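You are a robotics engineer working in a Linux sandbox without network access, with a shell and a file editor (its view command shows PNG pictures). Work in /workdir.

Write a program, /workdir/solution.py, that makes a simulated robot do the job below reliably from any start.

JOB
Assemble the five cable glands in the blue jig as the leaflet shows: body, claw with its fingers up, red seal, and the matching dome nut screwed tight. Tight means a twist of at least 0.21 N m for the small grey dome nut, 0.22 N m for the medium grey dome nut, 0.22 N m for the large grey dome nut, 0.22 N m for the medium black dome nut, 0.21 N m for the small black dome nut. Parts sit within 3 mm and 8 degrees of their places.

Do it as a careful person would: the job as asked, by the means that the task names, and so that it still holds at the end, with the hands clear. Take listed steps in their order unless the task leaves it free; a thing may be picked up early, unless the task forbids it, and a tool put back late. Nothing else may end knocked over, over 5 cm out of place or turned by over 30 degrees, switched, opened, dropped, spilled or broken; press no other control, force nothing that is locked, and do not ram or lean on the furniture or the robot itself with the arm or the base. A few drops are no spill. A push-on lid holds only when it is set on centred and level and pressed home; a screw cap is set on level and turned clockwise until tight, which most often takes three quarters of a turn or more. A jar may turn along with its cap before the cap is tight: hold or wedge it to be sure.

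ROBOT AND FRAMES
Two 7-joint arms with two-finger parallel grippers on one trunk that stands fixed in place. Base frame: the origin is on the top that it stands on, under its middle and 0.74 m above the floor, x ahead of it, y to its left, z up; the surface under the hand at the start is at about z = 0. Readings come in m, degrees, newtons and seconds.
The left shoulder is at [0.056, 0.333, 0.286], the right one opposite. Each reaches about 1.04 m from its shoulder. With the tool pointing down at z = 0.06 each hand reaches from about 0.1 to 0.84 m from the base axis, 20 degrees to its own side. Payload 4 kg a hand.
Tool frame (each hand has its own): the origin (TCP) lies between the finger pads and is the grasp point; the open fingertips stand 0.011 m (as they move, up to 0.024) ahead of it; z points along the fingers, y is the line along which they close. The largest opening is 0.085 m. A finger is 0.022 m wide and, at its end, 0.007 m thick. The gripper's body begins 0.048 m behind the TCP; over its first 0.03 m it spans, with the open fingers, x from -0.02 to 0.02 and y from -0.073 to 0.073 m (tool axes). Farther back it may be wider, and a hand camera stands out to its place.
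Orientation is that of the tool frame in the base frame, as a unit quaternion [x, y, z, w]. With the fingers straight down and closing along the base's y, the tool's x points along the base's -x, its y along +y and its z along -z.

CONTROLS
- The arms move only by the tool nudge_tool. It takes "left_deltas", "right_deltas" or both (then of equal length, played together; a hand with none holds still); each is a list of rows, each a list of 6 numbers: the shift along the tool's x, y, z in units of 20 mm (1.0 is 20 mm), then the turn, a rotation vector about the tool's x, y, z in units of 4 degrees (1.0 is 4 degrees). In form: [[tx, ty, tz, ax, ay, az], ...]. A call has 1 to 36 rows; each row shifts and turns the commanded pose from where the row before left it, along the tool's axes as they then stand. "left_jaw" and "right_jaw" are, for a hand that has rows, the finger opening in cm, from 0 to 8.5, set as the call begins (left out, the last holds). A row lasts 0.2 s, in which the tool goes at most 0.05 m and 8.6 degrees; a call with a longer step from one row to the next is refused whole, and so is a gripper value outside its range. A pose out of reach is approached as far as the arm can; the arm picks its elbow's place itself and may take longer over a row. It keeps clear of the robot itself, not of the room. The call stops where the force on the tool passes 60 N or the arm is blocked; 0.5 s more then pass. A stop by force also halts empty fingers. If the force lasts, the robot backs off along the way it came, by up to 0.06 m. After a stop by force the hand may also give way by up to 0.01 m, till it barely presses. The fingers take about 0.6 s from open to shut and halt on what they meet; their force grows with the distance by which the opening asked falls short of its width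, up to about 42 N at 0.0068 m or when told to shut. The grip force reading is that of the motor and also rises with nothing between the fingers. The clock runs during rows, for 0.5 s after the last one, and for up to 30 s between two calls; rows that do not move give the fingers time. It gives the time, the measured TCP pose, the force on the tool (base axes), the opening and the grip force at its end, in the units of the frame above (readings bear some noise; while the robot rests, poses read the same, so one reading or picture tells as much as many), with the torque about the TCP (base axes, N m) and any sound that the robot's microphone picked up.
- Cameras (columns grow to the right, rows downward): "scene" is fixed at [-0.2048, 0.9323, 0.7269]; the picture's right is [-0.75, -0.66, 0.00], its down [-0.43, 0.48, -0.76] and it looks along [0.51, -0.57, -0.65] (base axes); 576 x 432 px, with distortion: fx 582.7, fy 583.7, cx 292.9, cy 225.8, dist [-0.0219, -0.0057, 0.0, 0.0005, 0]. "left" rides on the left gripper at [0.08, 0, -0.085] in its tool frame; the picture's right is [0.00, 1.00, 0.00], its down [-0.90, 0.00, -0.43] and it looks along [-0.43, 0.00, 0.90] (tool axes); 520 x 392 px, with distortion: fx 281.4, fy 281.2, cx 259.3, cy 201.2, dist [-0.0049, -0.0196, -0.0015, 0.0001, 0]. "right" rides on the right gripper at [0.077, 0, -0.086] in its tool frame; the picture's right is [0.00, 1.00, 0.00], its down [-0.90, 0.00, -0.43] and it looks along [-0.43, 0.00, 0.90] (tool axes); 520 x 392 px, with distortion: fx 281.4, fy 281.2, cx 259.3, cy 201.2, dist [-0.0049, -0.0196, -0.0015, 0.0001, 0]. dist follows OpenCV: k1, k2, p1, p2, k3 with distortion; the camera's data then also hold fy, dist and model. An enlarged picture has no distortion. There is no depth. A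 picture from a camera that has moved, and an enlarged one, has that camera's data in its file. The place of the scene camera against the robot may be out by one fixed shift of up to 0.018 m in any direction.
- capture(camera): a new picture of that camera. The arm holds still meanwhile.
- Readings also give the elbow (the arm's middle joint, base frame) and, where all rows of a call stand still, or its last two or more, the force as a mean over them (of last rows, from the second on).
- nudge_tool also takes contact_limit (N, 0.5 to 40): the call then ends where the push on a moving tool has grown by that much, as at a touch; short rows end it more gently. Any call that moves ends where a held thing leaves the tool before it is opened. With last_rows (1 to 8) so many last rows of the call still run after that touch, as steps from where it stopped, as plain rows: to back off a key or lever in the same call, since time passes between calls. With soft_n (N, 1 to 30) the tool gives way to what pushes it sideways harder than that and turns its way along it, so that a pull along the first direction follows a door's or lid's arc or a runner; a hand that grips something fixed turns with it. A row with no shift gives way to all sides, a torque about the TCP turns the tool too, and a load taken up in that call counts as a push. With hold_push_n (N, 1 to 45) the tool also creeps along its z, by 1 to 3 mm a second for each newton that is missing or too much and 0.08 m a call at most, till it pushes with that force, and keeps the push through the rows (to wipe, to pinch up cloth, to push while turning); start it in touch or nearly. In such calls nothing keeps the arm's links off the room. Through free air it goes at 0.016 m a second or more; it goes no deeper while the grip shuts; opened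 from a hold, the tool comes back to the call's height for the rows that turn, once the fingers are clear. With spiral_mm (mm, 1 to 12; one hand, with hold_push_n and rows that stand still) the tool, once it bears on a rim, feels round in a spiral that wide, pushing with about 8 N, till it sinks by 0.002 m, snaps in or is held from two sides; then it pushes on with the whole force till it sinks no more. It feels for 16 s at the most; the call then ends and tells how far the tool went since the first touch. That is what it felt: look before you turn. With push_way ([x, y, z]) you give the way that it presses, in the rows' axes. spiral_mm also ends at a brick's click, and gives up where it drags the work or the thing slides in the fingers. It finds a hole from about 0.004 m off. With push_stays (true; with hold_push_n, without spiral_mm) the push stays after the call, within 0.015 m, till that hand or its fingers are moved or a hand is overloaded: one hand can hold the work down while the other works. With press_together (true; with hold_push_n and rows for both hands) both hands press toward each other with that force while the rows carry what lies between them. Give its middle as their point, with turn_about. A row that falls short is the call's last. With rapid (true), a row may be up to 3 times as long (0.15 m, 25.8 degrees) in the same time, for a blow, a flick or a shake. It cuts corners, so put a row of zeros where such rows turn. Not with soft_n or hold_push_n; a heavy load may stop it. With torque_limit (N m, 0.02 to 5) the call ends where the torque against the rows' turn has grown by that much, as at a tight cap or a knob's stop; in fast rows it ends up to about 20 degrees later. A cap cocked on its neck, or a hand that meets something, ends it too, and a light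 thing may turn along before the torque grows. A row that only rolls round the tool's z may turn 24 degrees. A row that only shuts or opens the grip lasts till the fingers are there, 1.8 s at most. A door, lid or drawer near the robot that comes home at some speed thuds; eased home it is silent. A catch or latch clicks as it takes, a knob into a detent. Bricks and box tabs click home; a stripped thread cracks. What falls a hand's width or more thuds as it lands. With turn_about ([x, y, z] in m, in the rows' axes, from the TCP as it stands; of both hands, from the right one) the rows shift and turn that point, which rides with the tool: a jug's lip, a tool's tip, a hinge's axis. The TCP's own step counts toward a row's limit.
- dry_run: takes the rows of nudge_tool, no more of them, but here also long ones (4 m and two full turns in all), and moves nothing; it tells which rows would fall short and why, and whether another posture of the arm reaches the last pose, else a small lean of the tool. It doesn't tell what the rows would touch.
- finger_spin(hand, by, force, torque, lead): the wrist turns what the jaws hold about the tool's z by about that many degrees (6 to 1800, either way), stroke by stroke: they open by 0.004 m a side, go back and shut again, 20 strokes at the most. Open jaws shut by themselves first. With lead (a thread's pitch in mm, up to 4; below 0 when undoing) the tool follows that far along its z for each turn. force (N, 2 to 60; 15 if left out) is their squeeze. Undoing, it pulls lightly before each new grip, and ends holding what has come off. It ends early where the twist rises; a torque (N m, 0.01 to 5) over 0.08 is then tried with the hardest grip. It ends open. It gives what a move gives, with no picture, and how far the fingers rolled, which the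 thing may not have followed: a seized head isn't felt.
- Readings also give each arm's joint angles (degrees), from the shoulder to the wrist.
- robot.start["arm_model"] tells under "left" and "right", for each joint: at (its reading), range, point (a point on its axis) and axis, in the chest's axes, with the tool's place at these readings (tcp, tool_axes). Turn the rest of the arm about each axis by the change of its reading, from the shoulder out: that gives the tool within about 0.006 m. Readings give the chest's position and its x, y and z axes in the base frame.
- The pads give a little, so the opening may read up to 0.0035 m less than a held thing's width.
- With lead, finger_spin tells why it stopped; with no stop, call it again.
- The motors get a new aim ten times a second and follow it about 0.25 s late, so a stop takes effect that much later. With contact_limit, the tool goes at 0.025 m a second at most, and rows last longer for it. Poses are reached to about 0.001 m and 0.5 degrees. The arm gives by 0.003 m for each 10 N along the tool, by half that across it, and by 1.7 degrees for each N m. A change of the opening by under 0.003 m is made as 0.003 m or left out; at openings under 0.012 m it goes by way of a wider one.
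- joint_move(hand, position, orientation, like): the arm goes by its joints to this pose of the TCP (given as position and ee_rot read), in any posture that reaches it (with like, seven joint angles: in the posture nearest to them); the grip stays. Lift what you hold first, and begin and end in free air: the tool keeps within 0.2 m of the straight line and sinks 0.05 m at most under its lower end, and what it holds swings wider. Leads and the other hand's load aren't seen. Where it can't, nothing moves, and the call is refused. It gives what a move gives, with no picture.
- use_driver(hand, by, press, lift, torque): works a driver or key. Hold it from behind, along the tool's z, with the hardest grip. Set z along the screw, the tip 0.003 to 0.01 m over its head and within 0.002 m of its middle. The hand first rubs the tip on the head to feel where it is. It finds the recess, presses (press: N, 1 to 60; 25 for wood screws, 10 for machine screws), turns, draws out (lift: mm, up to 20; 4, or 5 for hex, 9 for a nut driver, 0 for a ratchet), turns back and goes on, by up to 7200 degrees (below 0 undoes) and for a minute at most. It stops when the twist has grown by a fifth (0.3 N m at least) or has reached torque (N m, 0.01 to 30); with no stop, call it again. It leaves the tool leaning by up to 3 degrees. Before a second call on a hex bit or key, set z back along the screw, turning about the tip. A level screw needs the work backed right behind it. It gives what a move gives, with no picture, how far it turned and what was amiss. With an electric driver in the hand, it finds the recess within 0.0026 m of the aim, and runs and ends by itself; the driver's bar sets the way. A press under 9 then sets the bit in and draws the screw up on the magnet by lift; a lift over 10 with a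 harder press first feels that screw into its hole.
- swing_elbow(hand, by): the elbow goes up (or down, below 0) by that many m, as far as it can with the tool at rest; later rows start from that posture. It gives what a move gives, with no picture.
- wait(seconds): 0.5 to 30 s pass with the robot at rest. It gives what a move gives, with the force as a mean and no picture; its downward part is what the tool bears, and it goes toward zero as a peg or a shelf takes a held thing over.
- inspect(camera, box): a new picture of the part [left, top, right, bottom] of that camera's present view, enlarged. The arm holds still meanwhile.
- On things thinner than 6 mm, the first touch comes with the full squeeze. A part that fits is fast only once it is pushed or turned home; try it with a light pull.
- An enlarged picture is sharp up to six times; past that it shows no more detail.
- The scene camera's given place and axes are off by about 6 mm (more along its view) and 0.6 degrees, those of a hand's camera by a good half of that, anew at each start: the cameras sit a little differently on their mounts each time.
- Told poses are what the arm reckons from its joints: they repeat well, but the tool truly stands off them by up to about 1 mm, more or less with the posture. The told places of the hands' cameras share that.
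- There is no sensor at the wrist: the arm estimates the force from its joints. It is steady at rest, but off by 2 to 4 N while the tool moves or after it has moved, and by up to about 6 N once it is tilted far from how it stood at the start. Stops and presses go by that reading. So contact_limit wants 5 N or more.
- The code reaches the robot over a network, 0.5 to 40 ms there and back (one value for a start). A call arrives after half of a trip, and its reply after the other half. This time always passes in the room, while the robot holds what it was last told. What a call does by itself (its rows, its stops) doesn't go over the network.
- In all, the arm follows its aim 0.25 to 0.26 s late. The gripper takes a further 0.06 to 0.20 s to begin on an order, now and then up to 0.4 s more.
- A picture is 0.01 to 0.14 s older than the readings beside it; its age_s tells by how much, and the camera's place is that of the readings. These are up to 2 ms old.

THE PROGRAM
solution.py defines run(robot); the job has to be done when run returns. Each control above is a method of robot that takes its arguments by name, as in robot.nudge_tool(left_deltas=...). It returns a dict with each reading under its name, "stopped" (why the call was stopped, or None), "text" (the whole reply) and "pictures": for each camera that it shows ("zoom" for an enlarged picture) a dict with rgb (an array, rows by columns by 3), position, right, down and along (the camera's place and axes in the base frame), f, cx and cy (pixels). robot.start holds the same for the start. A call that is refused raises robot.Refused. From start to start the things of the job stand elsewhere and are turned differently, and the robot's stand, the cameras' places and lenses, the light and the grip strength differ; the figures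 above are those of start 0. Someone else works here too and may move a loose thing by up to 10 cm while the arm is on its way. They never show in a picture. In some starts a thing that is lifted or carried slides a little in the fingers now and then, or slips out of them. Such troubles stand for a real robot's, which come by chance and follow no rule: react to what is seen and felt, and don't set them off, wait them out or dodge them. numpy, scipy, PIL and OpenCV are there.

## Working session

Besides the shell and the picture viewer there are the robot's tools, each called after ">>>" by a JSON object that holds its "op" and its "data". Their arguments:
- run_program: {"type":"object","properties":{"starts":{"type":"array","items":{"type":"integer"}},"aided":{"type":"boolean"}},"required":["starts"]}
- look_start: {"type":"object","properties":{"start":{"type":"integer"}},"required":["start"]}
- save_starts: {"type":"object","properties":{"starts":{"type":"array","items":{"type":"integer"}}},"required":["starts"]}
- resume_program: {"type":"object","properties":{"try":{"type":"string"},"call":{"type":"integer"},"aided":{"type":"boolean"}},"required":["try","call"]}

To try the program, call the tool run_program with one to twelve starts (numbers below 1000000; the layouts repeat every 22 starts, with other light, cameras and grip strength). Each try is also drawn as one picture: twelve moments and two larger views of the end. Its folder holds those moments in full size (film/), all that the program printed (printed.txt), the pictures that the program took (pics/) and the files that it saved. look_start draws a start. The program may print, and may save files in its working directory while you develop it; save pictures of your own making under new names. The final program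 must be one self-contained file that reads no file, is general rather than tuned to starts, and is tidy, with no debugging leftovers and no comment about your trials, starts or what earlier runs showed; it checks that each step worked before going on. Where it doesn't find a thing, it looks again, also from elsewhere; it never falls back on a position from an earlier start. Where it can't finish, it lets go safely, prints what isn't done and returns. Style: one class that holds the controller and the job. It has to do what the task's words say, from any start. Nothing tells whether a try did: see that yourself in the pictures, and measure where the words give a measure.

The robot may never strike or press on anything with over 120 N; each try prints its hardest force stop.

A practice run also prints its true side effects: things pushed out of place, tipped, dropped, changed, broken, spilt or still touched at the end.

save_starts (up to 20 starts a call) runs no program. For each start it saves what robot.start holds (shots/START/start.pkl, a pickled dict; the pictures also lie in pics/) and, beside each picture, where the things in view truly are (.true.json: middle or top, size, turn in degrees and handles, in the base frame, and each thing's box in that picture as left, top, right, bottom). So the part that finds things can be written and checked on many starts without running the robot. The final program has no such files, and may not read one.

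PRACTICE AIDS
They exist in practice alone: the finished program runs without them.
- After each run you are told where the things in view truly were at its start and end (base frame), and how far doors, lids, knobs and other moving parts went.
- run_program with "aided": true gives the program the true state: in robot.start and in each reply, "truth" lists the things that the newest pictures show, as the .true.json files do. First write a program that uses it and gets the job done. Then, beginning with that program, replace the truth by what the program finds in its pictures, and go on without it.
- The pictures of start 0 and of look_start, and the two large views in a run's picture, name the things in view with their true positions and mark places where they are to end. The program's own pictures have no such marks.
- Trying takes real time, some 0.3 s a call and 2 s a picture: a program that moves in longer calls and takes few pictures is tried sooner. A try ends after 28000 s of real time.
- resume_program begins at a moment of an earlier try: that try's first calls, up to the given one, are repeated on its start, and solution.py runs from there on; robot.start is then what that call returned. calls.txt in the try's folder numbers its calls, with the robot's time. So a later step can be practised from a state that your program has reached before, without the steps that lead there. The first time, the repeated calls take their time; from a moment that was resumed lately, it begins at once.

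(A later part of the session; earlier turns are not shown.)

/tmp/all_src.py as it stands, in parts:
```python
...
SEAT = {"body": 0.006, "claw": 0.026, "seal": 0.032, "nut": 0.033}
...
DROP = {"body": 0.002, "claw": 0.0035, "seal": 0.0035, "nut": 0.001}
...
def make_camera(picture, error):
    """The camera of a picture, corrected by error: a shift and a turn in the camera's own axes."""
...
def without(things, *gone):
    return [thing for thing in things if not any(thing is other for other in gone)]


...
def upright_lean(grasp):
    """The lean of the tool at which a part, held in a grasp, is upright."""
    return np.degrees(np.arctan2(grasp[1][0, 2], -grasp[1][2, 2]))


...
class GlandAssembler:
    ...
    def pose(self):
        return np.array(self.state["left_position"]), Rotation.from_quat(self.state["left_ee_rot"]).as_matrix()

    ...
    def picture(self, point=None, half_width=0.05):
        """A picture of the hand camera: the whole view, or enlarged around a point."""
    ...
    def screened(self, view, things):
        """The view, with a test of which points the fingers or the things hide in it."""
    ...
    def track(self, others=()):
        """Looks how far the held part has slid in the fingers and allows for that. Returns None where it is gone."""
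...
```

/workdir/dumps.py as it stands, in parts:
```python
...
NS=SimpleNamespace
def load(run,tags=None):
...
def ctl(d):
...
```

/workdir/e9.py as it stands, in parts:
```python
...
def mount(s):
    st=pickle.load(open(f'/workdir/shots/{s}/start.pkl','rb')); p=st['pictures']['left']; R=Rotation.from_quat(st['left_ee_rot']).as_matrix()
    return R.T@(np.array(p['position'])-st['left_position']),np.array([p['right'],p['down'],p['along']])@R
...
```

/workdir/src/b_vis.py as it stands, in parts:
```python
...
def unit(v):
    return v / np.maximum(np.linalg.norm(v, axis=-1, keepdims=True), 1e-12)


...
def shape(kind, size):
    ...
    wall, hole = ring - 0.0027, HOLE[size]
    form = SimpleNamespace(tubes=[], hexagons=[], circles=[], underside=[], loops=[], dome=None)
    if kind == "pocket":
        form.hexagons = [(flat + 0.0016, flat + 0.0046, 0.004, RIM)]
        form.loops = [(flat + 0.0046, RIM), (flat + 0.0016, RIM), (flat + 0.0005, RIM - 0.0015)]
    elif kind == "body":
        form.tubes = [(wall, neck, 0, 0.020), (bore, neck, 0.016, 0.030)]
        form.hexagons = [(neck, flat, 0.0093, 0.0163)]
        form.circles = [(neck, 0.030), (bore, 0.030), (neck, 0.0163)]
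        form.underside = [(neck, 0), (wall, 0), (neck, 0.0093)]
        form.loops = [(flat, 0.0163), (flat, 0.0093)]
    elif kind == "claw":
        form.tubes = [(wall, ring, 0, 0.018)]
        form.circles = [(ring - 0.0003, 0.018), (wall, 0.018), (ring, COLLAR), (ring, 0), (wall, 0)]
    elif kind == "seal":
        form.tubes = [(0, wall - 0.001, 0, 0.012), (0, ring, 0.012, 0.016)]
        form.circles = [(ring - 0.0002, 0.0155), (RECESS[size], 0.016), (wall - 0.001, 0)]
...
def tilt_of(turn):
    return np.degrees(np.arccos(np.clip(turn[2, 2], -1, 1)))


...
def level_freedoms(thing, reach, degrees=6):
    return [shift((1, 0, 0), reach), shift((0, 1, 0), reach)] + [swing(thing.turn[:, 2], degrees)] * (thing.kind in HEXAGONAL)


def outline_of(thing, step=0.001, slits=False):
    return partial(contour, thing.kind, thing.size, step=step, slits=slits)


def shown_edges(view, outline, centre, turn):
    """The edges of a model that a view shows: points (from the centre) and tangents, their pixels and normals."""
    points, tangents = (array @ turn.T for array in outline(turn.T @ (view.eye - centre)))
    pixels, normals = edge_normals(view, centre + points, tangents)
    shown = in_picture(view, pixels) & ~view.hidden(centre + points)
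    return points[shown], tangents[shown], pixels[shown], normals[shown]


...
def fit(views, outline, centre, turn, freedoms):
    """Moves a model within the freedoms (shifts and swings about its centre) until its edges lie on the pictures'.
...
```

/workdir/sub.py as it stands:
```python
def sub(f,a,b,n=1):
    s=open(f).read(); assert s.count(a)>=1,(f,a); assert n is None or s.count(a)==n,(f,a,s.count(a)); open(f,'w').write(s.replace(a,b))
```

```bash
cd /workdir; python3 - <<'EOF'
from sub import sub
sub('src/b_vis.py','form.circles = [(neck, 0.030), (bore, 0.030), (neck, 0.0163)]','form.circles = [(neck - 0.0008, 0.030), (neck, 0.0293), (bore, 0.030), (neck, 0.0163)]')
EOF
cat > e34.py <<'EOF'
from dumps import *
for run in sys.argv[1:]:
    print(run)
    for d in load(run,('track',)):
        if not d.others: continue
        g=ctl(d); part=NS(**d.part); O=[NS(kind=k,size=z,centre=c.copy(),turn=t) for k,z,c,t in d.others]
        g.held=part; g.opening=0; s=g.track(O)
        sup={'body':O[0],'seal':O[-1]}.get(part.kind) or O[1]
        v=g.picture(); P,R=v.tool
        look=NS(kind=part.kind,size=part.size,centre=P+R@part.look[0],turn=R@part.look[1])
        v=g.screened(v,without(O,sup)+[look])
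        c,r,sc=fit([v],outline_of(sup),sup.centre,sup.turn,level_freedoms(sup,0.002)[:2])
        H=np.c_[unit(R[:,0]*[1,1,0]),R[:,1]]
        left=part.centre[2]-SEAT[part.kind]-DROP[part.kind]
        if left>0.002 or '-v' in os.environ.get('V',''):
            print(' %4.0f %s%d left %4.1f lean %3.0f tilt %.1f score %.2f n %d'%(d.t,part.kind,part.size,left*1000,upright_lean(part.grasp),tilt_of(part.turn),sc,len(shown_edges(v,outline_of(sup),c,r)[0])),'model off',((part.centre-sup.centre)@H*1000).round(1),'seen off',((look.centre-c)@H*1000).round(1),'sup shift',((c-sup.centre)@H*1000).round(1), 'look-grasp',((look.centre-part.centre)@H*1000).round(1))
EOF
python3 e34.py 026_start27 024_start38 026_start28 024_start34 024_start23| cut -c1-150 | head -60
```

```text
026_start27
  743 body0 left  3.4 lean -11 tilt 1.8 score 0.76 n 189 model off [-1.8  0.8] seen off [-2.2  0.9] sup shift [-0.  -0.2] look-grasp [-0.5 -0. ]
  748 body0 left  3.6 lean -10 tilt 1.5 score 0.75 n 188 model off [-1.5  1. ] seen off [-2.2  0.8] sup shift [0.2 0.2] look-grasp [-0.5 -0. ]
  754 body0 left  3.8 lean  -8 tilt 1.7 score 0.77 n 195 model off [-2.4  0.6] seen off [-3.   0.3] sup shift [0.1 0.3] look-grasp [-0.5 -0. ]
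  759 body0 left  3.6 lean  -7 tilt 1.5 score 0.74 n 189 model off [-2.   0.5] seen off [-2.4  0.5] sup shift [-0.1  0. ] look-grasp [-0.5 -0. ]
  831 body0 left  3.2 lean -19 tilt 1.7 score 0.77 n 220 model off [-1.9  0.7] seen off [-2.7  0.6] sup shift [0. 0.] look-grasp [-0.8 -0. ]
  836 body0 left  2.9 lean -17 tilt 1.9 score 0.75 n 218 model off [-1.8  0.5] seen off [-2.4  0.7] sup shift [-0.1 -0.2] look-grasp [-0.8 -0. ]
  842 body0 left  3.2 lean -17 tilt 0.0 score 0.76 n 217 model off [-1.2  1. ] seen off [-2.1  1.1] sup shift [ 0.1 -0.1] look-grasp [-0.8 -0. ]
  847 body0 left  3.6 lean -15 tilt 0.5 score 0.75 n 219 model off [-1.2  1.1] seen off [-2.3  1. ] sup shift [0.4 0. ] look-grasp [-0.8 -0. ]
 1152 body0 left  3.0 lean -10 tilt 2.7 score 0.76 n 197 model off [-1.3  0.3] seen off [-2.3  0.4] sup shift [ 0.4 -0.1] look-grasp [-0.6 -0. ]
 1158 body0 left  3.2 lean  -7 tilt 2.4 score 0.75 n 198 model off [-1.9  0.3] seen off [-2.5  0.6] sup shift [-0.  -0.2] look-grasp [-0.6  0. ]
 1163 body0 left  3.2 lean  -5 tilt 2.6 score 0.75 n 191 model off [-1.7  0.5] seen off [-2.   0.6] sup shift [-0.3 -0. ] look-grasp [-0.6  0. ]
 1189 body0 left  3.3 lean -12 tilt 0.0 score 0.77 n 191 model off [-1.5  1.1] seen off [-1.6  0.9] sup shift [-0.   0.2] look-grasp [-0.1 -0. ]
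 1195 body0 left  2.7 lean -11 tilt 0.4 score 0.77 n 188 model off [-1.2  0.5] seen off [-1.1  0.6] sup shift [-0.2 -0. ] look-grasp [-0.1  0. ]
 1200 body0 left  3.6 lean -11 tilt 0.4 score 0.77 n 191 model off [-2.1  1. ] seen off [-2.1  1.1] sup shift [-0.1 -0.1] look-grasp [-0.1 -0. ]
 1205 body0 left  3.4 lean -10 tilt 1.3 score 0.76 n 191 model off [-2.4  0.8] seen off [-2.4  0.7] sup shift [-0.1  0.1] look-grasp [-0.1 -0. ]
 1579 claw0 left  6.5 lean -13 tilt 1.1 score 0.65 n 188 model off [-0.7  1.5] seen off [-1.1  1.6] sup shift [-0.2 -0.1] look-grasp [-0.7 -0. ]
 1584 claw0 left  6.7 lean -13 tilt 1.0 score 0.69 n 192 model off [-1.3  1.4] seen off [-1.3  1.4] sup shift [-0.7  0.1] look-grasp [-0.7 -0. ]
 1589 claw0 left  6.6 lean -13 tilt 1.1 score 0.67 n 191 model off [-1.4  1. ] seen off [-1.5  1. ] sup shift [-0.6 -0. ] look-grasp [-0.7 -0. ]
 1594 claw0 left  6.6 lean -12 tilt 1.7 score 0.67 n 191 model off [-1.8  0.8] seen off [-2.3  1. ] sup shift [-0.2 -0.2] look-grasp [-0.7 -0. ]
 1620 claw0 left  5.9 lean -11 tilt 0.9 score 0.62 n 191 model off [-0.9  1.3] seen off [-1.8  1.1] sup shift [-0.2  0.2] look-grasp [-1.1  0. ]
 1625 claw0 left  6.1 lean -10 tilt 2.0 score 0.63 n 185 model off [-1.3  1.3] seen off [-2.2  1.3] sup shift [-0.2  0.1] look-grasp [-1.1 -0. ]
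 1630 claw0 left  5.9 lean -10 tilt 0.0 score 0.67 n 189 model off [-0.4  1. ] seen off [0.3 1.6] sup shift [-1.8 -0.6] look-grasp [-1.1 -0. ]
 1634 claw0 left  5.9 lean -10 tilt 0.1 score 0.63 n 189 model off [-1.   1.1] seen off [-1.4  0.9] sup shift [-0.7  0.1] look-grasp [-1.1 -0. ]
 1660 claw0 left  6.5 lean -10 tilt 2.7 score 0.63 n 192 model off [-1.3  0.9] seen off [-2.   0.9] sup shift [-0.2  0.1] look-grasp [-0.9 -0. ]
 1664 claw0 left  6.6 lean  -8 tilt 2.1 score 0.64 n 191 model off [-1.7  1.3] seen off [-2.   1.4] sup shift [-0.6 -0.1] look-grasp [-0.9 -0. ]
 1669 claw0 left  6.7 lean  -8 tilt 0.0 score 0.67 n 192 model off [-2.2  1.1] seen off [-3.   1.2] sup shift [-0.2 -0.1] look-grasp [-0.9 -0. ]
 1673 claw0 left  6.7 lean  -2 tilt 5.6 score 0.60 n 203 model off [-2.8  0.9] seen off [-3.2  1.1] sup shift [-0.6 -0.2] look-grasp [-0.9 -0. ]
 1699 claw0 left  6.4 lean -11 tilt 1.0 score 0.62 n 187 model off [-1.4  1.4] seen off [-0.3  1.2] sup shift [-2.   0.2] look-grasp [-0.9  0. ]
 1704 claw0 left  6.4 lean  -9 tilt 2.7 score 0.68 n 192 model off [-2.5  0.9] seen off [-3.   1.1] sup shift [-0.3 -0.2] look-grasp [-0.9 -0. ]
 1709 claw0 left  6.4 lean  -6 tilt 2.8 score 0.65 n 197 model off [-1.9  1.1] seen off [-2.8  1. ] sup shift [0.  0.1] look-grasp [-0.9 -0. ]
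 1713 claw0 left  6.6 lean  -4 tilt 2.7 score 0.63 n 201 model off [-2.4  0.9] seen off [-2.9  0.8] sup shift [-0.4  0.1] look-grasp [-0.9  0. ]
 1739 claw0 left  6.3 lean -11 tilt 1.5 score 0.65 n 192 model off [-1.6  1.6] seen off [-1.9  1.6] sup shift [-0.5  0. ] look-grasp [-0.8 -0. ]
 1744 claw0 left  5.9 lean -11 tilt 0.3 score 0.63 n 186 model off [-1.2  1.2] seen off [0.  0.9] sup shift [-2.   0.2] look-grasp [-0.8 -0. ]
 1748 claw0 left  6.2 lean -10 tilt 0.2 score 0.62 n 194 model off [-1.4  1.2] seen off [-0.2  1. ] sup shift [-2.1  0.2] look-grasp [-0.8 -0. ]
 1753 claw0 left  6.4 lean  -8 tilt 1.4 score 0.63 n 197 model off [-1.4  1.4] seen off [-2.1  1.6] sup shift [-0.2 -0.2] look-grasp [-0.8  0. ]
 1779 claw0 left  6.3 lean -11 tilt 1.0 score 0.67 n 189 model off [-1.4  1.3] seen off [-2.   1.3] sup shift [-0.6 -0. ] look-grasp [-1.2 -0. ]
 1783 claw0 left  6.3 lean -11 tilt 0.0 score 0.66 n 189 model off [-1.3  1.9] seen off [-1.9  1.7] sup shift [-0.6  0.1] look-grasp [-1.2 -0. ]
 1788 claw0 left  6.5 lean -11 tilt 0.4 score 0.61 n 190 model off [-1.9  1.4] seen off [-2.8  1.6] sup shift [-0.4 -0.2] look-grasp [-1.2 -0. ]
 1814 claw0 left  6.4 lean -11 tilt 1.1 score 0.65 n 186 model off [-1.6  1.1] seen off [-1.9  1.1] sup shift [-0.4 -0. ] look-grasp [-0.7  0. ]
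 1818 claw0 left  6.2 lean -11 tilt 0.0 score 0.65 n 187 model off [-1.4  1.1] seen off [-1.6  1.1] sup shift [-0.5  0. ] look-grasp [-0.7 -0. ]
 1823 claw0 left  6.1 lean -10 tilt 0.0 score 0.64 n 195 model off [-1.3  1.2] seen off [-0.1  1.1] sup shift [-2.  0.] look-grasp [-0.7 -0. ]
 1828 claw0 left  6.2 lean  -7 tilt 2.5 score 0.67 n 192 model off [-1.8  0.9] seen off [-0.7  0.9] sup shift [-1.8  0. ] look-grasp [-0.7  0. ]
 1854 claw0 left  6.5 lean -12 tilt 0.0 score 0.61 n 193 model off [-1.1  1. ] seen off [0.  1.2] sup shift [-2.  -0.2] look-grasp [-0.9 -0. ]
 1859 claw0 left  6.1 lean -12 tilt 0.0 score 0.63 n 180 model off [-1.8  1.6] seen off [-2.3  1.4] sup shift [-0.5  0.2] look-grasp [-0.9 -0. ]
 1884 claw0 left  6.2 lean -12 tilt 0.0 score 0.65 n 184 model off [-1.4  1.5] seen off [-0.5  1.7] sup shift [-1.8 -0.2] look-grasp [-0.9 -0. ]
 1889 claw0 left  6.2 lean  -9 tilt 3.0 score 0.65 n 181 model off [-1.2  1. ] seen off [-0.2  0.8] sup shift [-2.   0.1] look-grasp [-0.9 -0. ]
 1894 claw0 left  6.6 lean  -8 tilt 1.8 score 0.66 n 186 model off [-0.7  0.9] seen off [0.1 0.9] sup shift [-1.8  0.1] look-grasp [-0.9 -0. ]
 1898 claw0 left  6.5 lean  -8 tilt 0.2 score 0.66 n 188 model off [-1.3  1. ] seen off [-2.5  1.2] sup shift [ 0.2 -0.3] look-grasp [-0.9 -0. ]
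 2222 seal1 left  4.5 lean  17 tilt 16.6 score 0.57 n 105 model off [-1.6  0.2] seen off [-0.9 -0.1] sup shift [-1.5  0.4] look-grasp [-0.8 -0. ]
 2251 seal1 left  3.9 lean  18 tilt 19.0 score 0.42 n 91 model off [-4.9  0.9] seen off [-2.7  1.2] sup shift [-2.5 -0.3] look-grasp [-0.3  0. ]
 2640 claw1 left 13.5 lean  11 tilt 10.7 score 0.32 n 367 model off [-3.8  0.2] seen off [-3.1 -0. ] sup shift [-1.   0.3] look-grasp [-0.3  0. ]
024_start38
  194 body0 left  3.4 lean -12 tilt 0.0 score 0.77 n 176 model off [ 0.4 -0.1] seen off [ 0.4 -0.1] sup shift [-0.1  0. ] look-grasp [-0.1  0. ]
  200 body0 left  2.1 lean -11 tilt 0.6 score 0.75 n 175 model off [-1.1  0.3] seen off [-1.4  0.4] sup shift [ 0.2 -0.1] look-grasp [-0.1 -0. ]
026_start28
024_start34
024_start23
  244 body0 left  5.9 lean   4 tilt 4.4 score 0.61 n 145 model off [1.9 0.3] seen off [1.2 0.3] sup shift [ 0.1 -0. ] look-grasp [-0.5 -0. ]
 1845 seal2 left  3.0 lean   4 tilt 4.2 score 0.58 n 80 model off [ 2.6 -0. ] seen off [2.8 0.1] sup shift [-1.1 -0.1] look-grasp [-0.8 -0. ]
```

```bash
cd /workdir; cat > e35.py <<'EOF'
from dumps import *
import collections
for run in sys.argv[1:]:
    A=collections.defaultdict(list)
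    for d in load(run):
        g=ctl(d); P,R=g.pose(); c=make_camera(d.picture,d.error); R2=c.axes.T@g.mount.axes; P2=c.eye-R2@g.mount.eye
        tag=d.tag+('S' if d.tag=='track' and d.others else '')
        A[tag].append(np.r_[(P2-P)@R*1000,Rotation.from_matrix(R.T@R2).as_rotvec(degrees=True),(P2-P)*1000])
    print(run)
    for k,a in A.items(): print('  ',k,len(a),np.mean(a,0).round(2),np.std(a,0).round(2)[:3])
EOF
python3 e35.py 026_start27 026_start22; awk '$1>=1617 && $1<=1635' runs/026_start27/log.txt | grep lower | cut -c1-300 | head -2; grep -n " 16[12][0-9]\.[0-9] s" runs/026_start27/calls.txt | tr '\n' ';'
```

```text
026_start27
   survey 9 [-0.98  0.88 -0.14  0.07 -0.15 -0.06 -0.59 -1.03  0.  ] [0.29 0.4  0.2 ]
   refine 114 [-1.26  0.87 -0.12  0.07 -0.19 -0.07 -0.76 -1.21  0.22] [0.35 0.41 0.2 ]
   close 231 [-0.97  0.57 -0.12  0.06 -0.11 -0.07 -0.11 -0.67  0.22] [0.4  0.4  0.18]
   grip 94 [-1.27  0.69 -0.03  0.08 -0.15 -0.08 -0.43 -1.1   0.37] [0.41 0.44 0.26]
   track 211 [-0.77  0.96  0.09  0.04 -0.16 -0.08 -0.79 -1.    0.2 ] [0.78 0.5  0.35]
   trackS 67 [-1.41  1.   -0.12  0.06 -0.17 -0.07 -0.98 -1.34  0.33] [0.14 0.3  0.15]
   seated 28 [-1.46  0.85 -0.11  0.08 -0.18 -0.07 -0.77 -1.36  0.37] [0.22 0.38 0.19]
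   examine 53 [-1.1   0.74 -0.23  0.09 -0.17 -0.06 -0.46 -1.2   0.04] [0.22 0.29 0.17]
026_start22
   survey 9 [ 0.39 -0.93 -0.26 -0.03 -0.02 -0.05  0.27  0.88  0.27] [0.35 0.23 0.09]
   refine 48 [ 0.51 -1.   -0.14 -0.04 -0.02 -0.03  0.2   1.08  0.17] [0.34 0.27 0.18]
   grip 77 [ 0.22 -0.63 -0.37 -0.02 -0.03 -0.03 -0.24  0.62  0.26] [0.27 0.34 0.21]
   track 39 [ 0.15 -0.98 -0.03 -0.04  0.   -0.04  0.26  0.88  0.21] [0.51 0.28 0.29]
   trackS 17 [ 0.28 -1.09 -0.16 -0.06 -0.01 -0.01  0.19  1.11  0.14] [0.22 0.21 0.15]
   seated 16 [ 0.22 -1.13 -0.21 -0.04 -0.   -0.01  0.16  1.15  0.19] [0.23 0.16 0.18]
   close 144 [ 0.26 -0.52 -0.16 -0.01 -0.01 -0.04 -0.02  0.55  0.18] [0.46 0.44 0.18]
   examine 16 [ 0.37 -1.01 -0.12 -0.05 -0.01 -0.04  0.17  0.99  0.12] [0.33 0.2  0.1 ]
1620   lower left 5.4 [0.879, -0.1] [0.4, -0.9, -1.6] stopped in row 3 (left hand): the force on the tool changed by as much as was asked; the commanded pose now lies on the row's line, as far along as the tool got
1625   lower left 5.3 [0.461, 0.163] [0.5, -0.6, 0.4] stopped in row 3 (left hand): the force on the tool changed by as much as was asked; the commanded pose now lies on the row's line, as far along as the tool got
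861:861 1611.8 s nudge_tool;862:862 1613.4 s nudge_tool;863:863 1613.4 s inspect;864:864 1614.6 s nudge_tool;865:865 1616.8 s nudge_tool;866:866 1616.8 s inspect;867:867 1616.9 s inspect;868:868 1618.0 s nudge_tool;869:869 1618.8 s nudge_tool;870:870 1620.0 s nudge_tool;871:871 1620.1 s inspect;872:872 1621.7 s nudge_tool;873:873 1621.7 s inspect;874:874 1621.8 s inspect;875:875 1623.0 s nudge_tool;876:876 1623.7 s nudge_tool;877:877 1625.0 s nudge_tool;878:878 1625.0 s inspect;879:879 1626.4 s nudge_tool;880:880 1626.4 s inspect;881:881 1626.5 s inspect;882:882 1627.5 s nudge_tool;883:883 1628.2 s nudge_tool;884:884 1629.5 s nudge_tool;885:885 1629.5 s inspect;
```

```bash
cd /workdir; for r in 026_start27 026_start22 026_start26 026_start28; do python3 - $r <<'EOF'
import sys
from dumps import *
r=sys.argv[1]
a,b=[json.load(open(f'runs/{r}/pics/{n}_left.json')) for n in ('000','002')]
D=load(r,('survey','seated','grip'))
d=D[0]; raw=[]
for d in D:
    P,R=ctl(d).pose(); c=make_camera(d.picture,np.zeros(6)); raw.append(R.T@(c.eye-P))
c=make_camera(dict(b,rgb=None),d.error)
print(r,a['position'],b['position'],a['right'],b['right'],'raw mount',(np.mean(raw,0)*1000).round(2),(np.std(raw,0)*1000).round(2),'mount',(d.mount.eye*1000).round(2),'err',(d.error[:3]*1000).round(2))
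R=c.axes.T@d.mount.axes; print('   home',(c.eye-R@d.mount.eye).round(5),Rotation.from_matrix(R).as_quat().round(4))
EOF
done; python3 - <<'EOF'
import pickle
for s in (5,0,4,6):
    try:
        d=pickle.load(open(f'/workdir/shots/{s}/start.pkl','rb')); print(s,d['left_position'],d['left_ee_rot'],d['pictures']['left']['position'])
    except Exception as e: print(e)
EOF
```

```text
026_start27 [-0.0133, 0.8004, 0.3475] [-0.0133, 0.8004, 0.3475] [-0.0009, 1.0, 0.0004] [-0.0009, 1.0, 0.0005] raw mount [ 7.624e+01  1.000e-02 -8.695e+01] [0.36 0.42 0.24] mount [ 7.745e+01  7.000e-02 -8.068e+01] err [ 0.82 -2.88  5.74]
   home [0.064  0.8013 0.2604] [-0.001  1.    -0.     0.   ]
026_start22 [0.1286, 0.7815, 0.3814] [0.1286, 0.7815, 0.3813] [0.0003, 1.0, -0.0003] [0.0003, 1.0, -0.0003] raw mount [ 76.88  -0.11 -87.2 ] [0.3  0.39 0.2 ] mount [ 76.54   3.98 -88.5 ] err [ 3.28  0.74 -1.42]
   home [0.2052  0.78079 0.2944 ] [ 0.  1. -0. -0.]
026_start26 [0.0924, 0.6627, 0.4188] [0.0923, 0.6627, 0.4188] [0.0008, 1.0, -0.0005] [0.0008, 1.0, -0.0005] raw mount [ 7.695e+01  2.000e-02 -8.704e+01] [0.47 0.43 0.23] mount [ 72.99   3.65 -83.56] err [3.56 1.25 4.62]
   home [0.1684 0.6626 0.3316] [ 0.  1. -0.  0.]
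026_start28 [-0.0116, 0.8019, 0.3858] [-0.0116, 0.8019, 0.3858] [-0.001, 1.0, -0.0006] [-0.0009, 1.0, -0.0007] raw mount [ 76.65   0.27 -86.83] [0.37 0.3  0.2 ] mount [ 72.62  -0.52 -85.3 ] err [0.07 3.08 2.8 ]
   home [0.065  0.8025 0.2993] [ 0.  1. -0. -0.]
5 [0.203, 0.7782, 0.3092] [0.0, 1.0, 0.0, 0.0] [0.1268 0.7783 0.3964]
0 [0.2067, 0.7817, 0.306] [0.0, 1.0, 0.001, 0.0] [0.1272 0.7819 0.3916]
4 [0.35, 0.457, 0.3467] [0.0, 1.0, 0.0, 0.0] [0.2734 0.4564 0.4336]
6 [0.0643, 0.8013, 0.2629] [0.0, 1.0, 0.0, 0.0] [-0.0129  0.8018  0.3501]
```

```bash
cd /workdir; ls; cat build.sh; wc -l src/*; cat src/a_head.py
```

```text
base.py
build.sh
cam4.npy
dev.py
dumps.py
e1.py
e10.py
e11.py
e12.py
e13.py
e14.py
e15.py
e16.py
e17.py
e18.py
e19.py
e2.py
e20.py
e21.py
e22.py
e23.py
e24.py
e25.py
e26.py
e27.py
e28.py
e29.py
e3.py
e30.py
e31.py
e32.py
e33.py
e34.py
e35.py
e4.py
e5.py
e6.py
e7.py
e8.py
e9.py
ev.py
exp.py
jigs.json
lg.py
mock.py
mont.py
note.py
pairs.py
pics
pl.py
reach.py
reach2.py
runs
scenecams.pkl
shots
sm.sh
solution.py
src
src_020
src_021
src_022
src_024
start0
sub.py
t1.py
t2.py
t3.py
t4.py
t5.py
t6.py
t7.py
t8.py
t9.py
vis.py
x1.py
x2.py
#!/bin/sh
cd /workdir; cat src/[a-f]_*.py note.py ${1:-exp.py} > solution.py; python3 -c "import ast;ast.parse(open('solution.py').read())"
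   56 src/a_head.py
  327 src/b_vis.py
  260 src/c_find.py
  150 src/d_arm.py
  224 src/e_job.py
  620 src/f_job.py
 1637 total
"""Assemble five cable glands in their jig with the left arm and its hand camera."""
from contextlib import suppress
from functools import lru_cache, partial
from itertools import product
from types import SimpleNamespace

import cv2
import numpy as np
from scipy.fft import fft2, ifft2
from scipy.optimize import least_squares
from scipy.spatial.transform import Rotation

UP = np.array([0.0, 0.0, 1.0])

# Part dimensions in m, for the small, medium and large size.
ACROSS_FLATS = (0.033, 0.042, 0.052)
NECK = (0.013, 0.0175, 0.02225)
BORE = (0.0105, 0.015, 0.01975)
RING = (0.010, 0.0145, 0.0195)
HOLE = (0.0051, 0.0078, 0.0109)
RECESS = (0.0039, 0.0067, 0.0097)
CLAW_FINGERS = (11, 17, 23)
COLLAR, SLIT = 0.0068, 0.0012
DOME = 0.005
RIM = 0.022
HEIGHT = {"body": 0.030, "claw": 0.018, "seal": 0.016, "nut": 0.025}
KINDS = ("body", "claw", "seal", "nut")
HEXAGONAL = ("body", "nut")

# Height of each part's foot in the jig (the nut's as it is set on), and the height at which it meets what takes it.
SEAT = {"body": 0.006, "claw": 0.026, "seal": 0.032, "nut": 0.033}
MOUTH = {"body": 0.0115, "claw": 0.035, "seal": 0.042, "nut": 0.0375}

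# How a part is gripped: height of the fingertips over its foot, squeeze, and height over its seat where it is let go.
TIP = {"body": 0.0185, "claw": 0.008, "seal": 0.0098, "nut": 0.004}
SQUEEZE = {"body": 0.006, "claw": 0.0045, "seal": 0.006, "nut": 0.008}
DROP = {"body": 0.002, "claw": 0.0035, "seal": 0.0035, "nut": 0.001}

# The nut's thread: pitch in m, turn from set on to tight in degrees, and the twist in N m at which turning ends.
PITCH, TRAVEL, TWIST = 0.0015, 1450, 0.45

# The jig's pockets from the grey end on: size, whether the gland is black, offset along the row.
POCKETS = ((0, False, 0.153), (1, False, 0.0785), (2, False, 0.0), (1, True, -0.0785), (0, True, -0.153))

# The left arm.
SHOULDER = np.array([0.06, 0.33, 0.2857])
UPPER_ARM, FOREARM, HAND = 0.4208, 0.3143, 0.3095
OPEN = 0.085
HOVER = 0.045
TOUCH = 8
CLEAR_OF_FINGERS = 0.12
LOOKOUT = 0.19
TRIES = 24

# The boards that carry the leaflets.
BOARD_SLOPE, BOARD_DEPTH, BOARD_HEIGHT = np.radians(60), 0.2, 0.27
```

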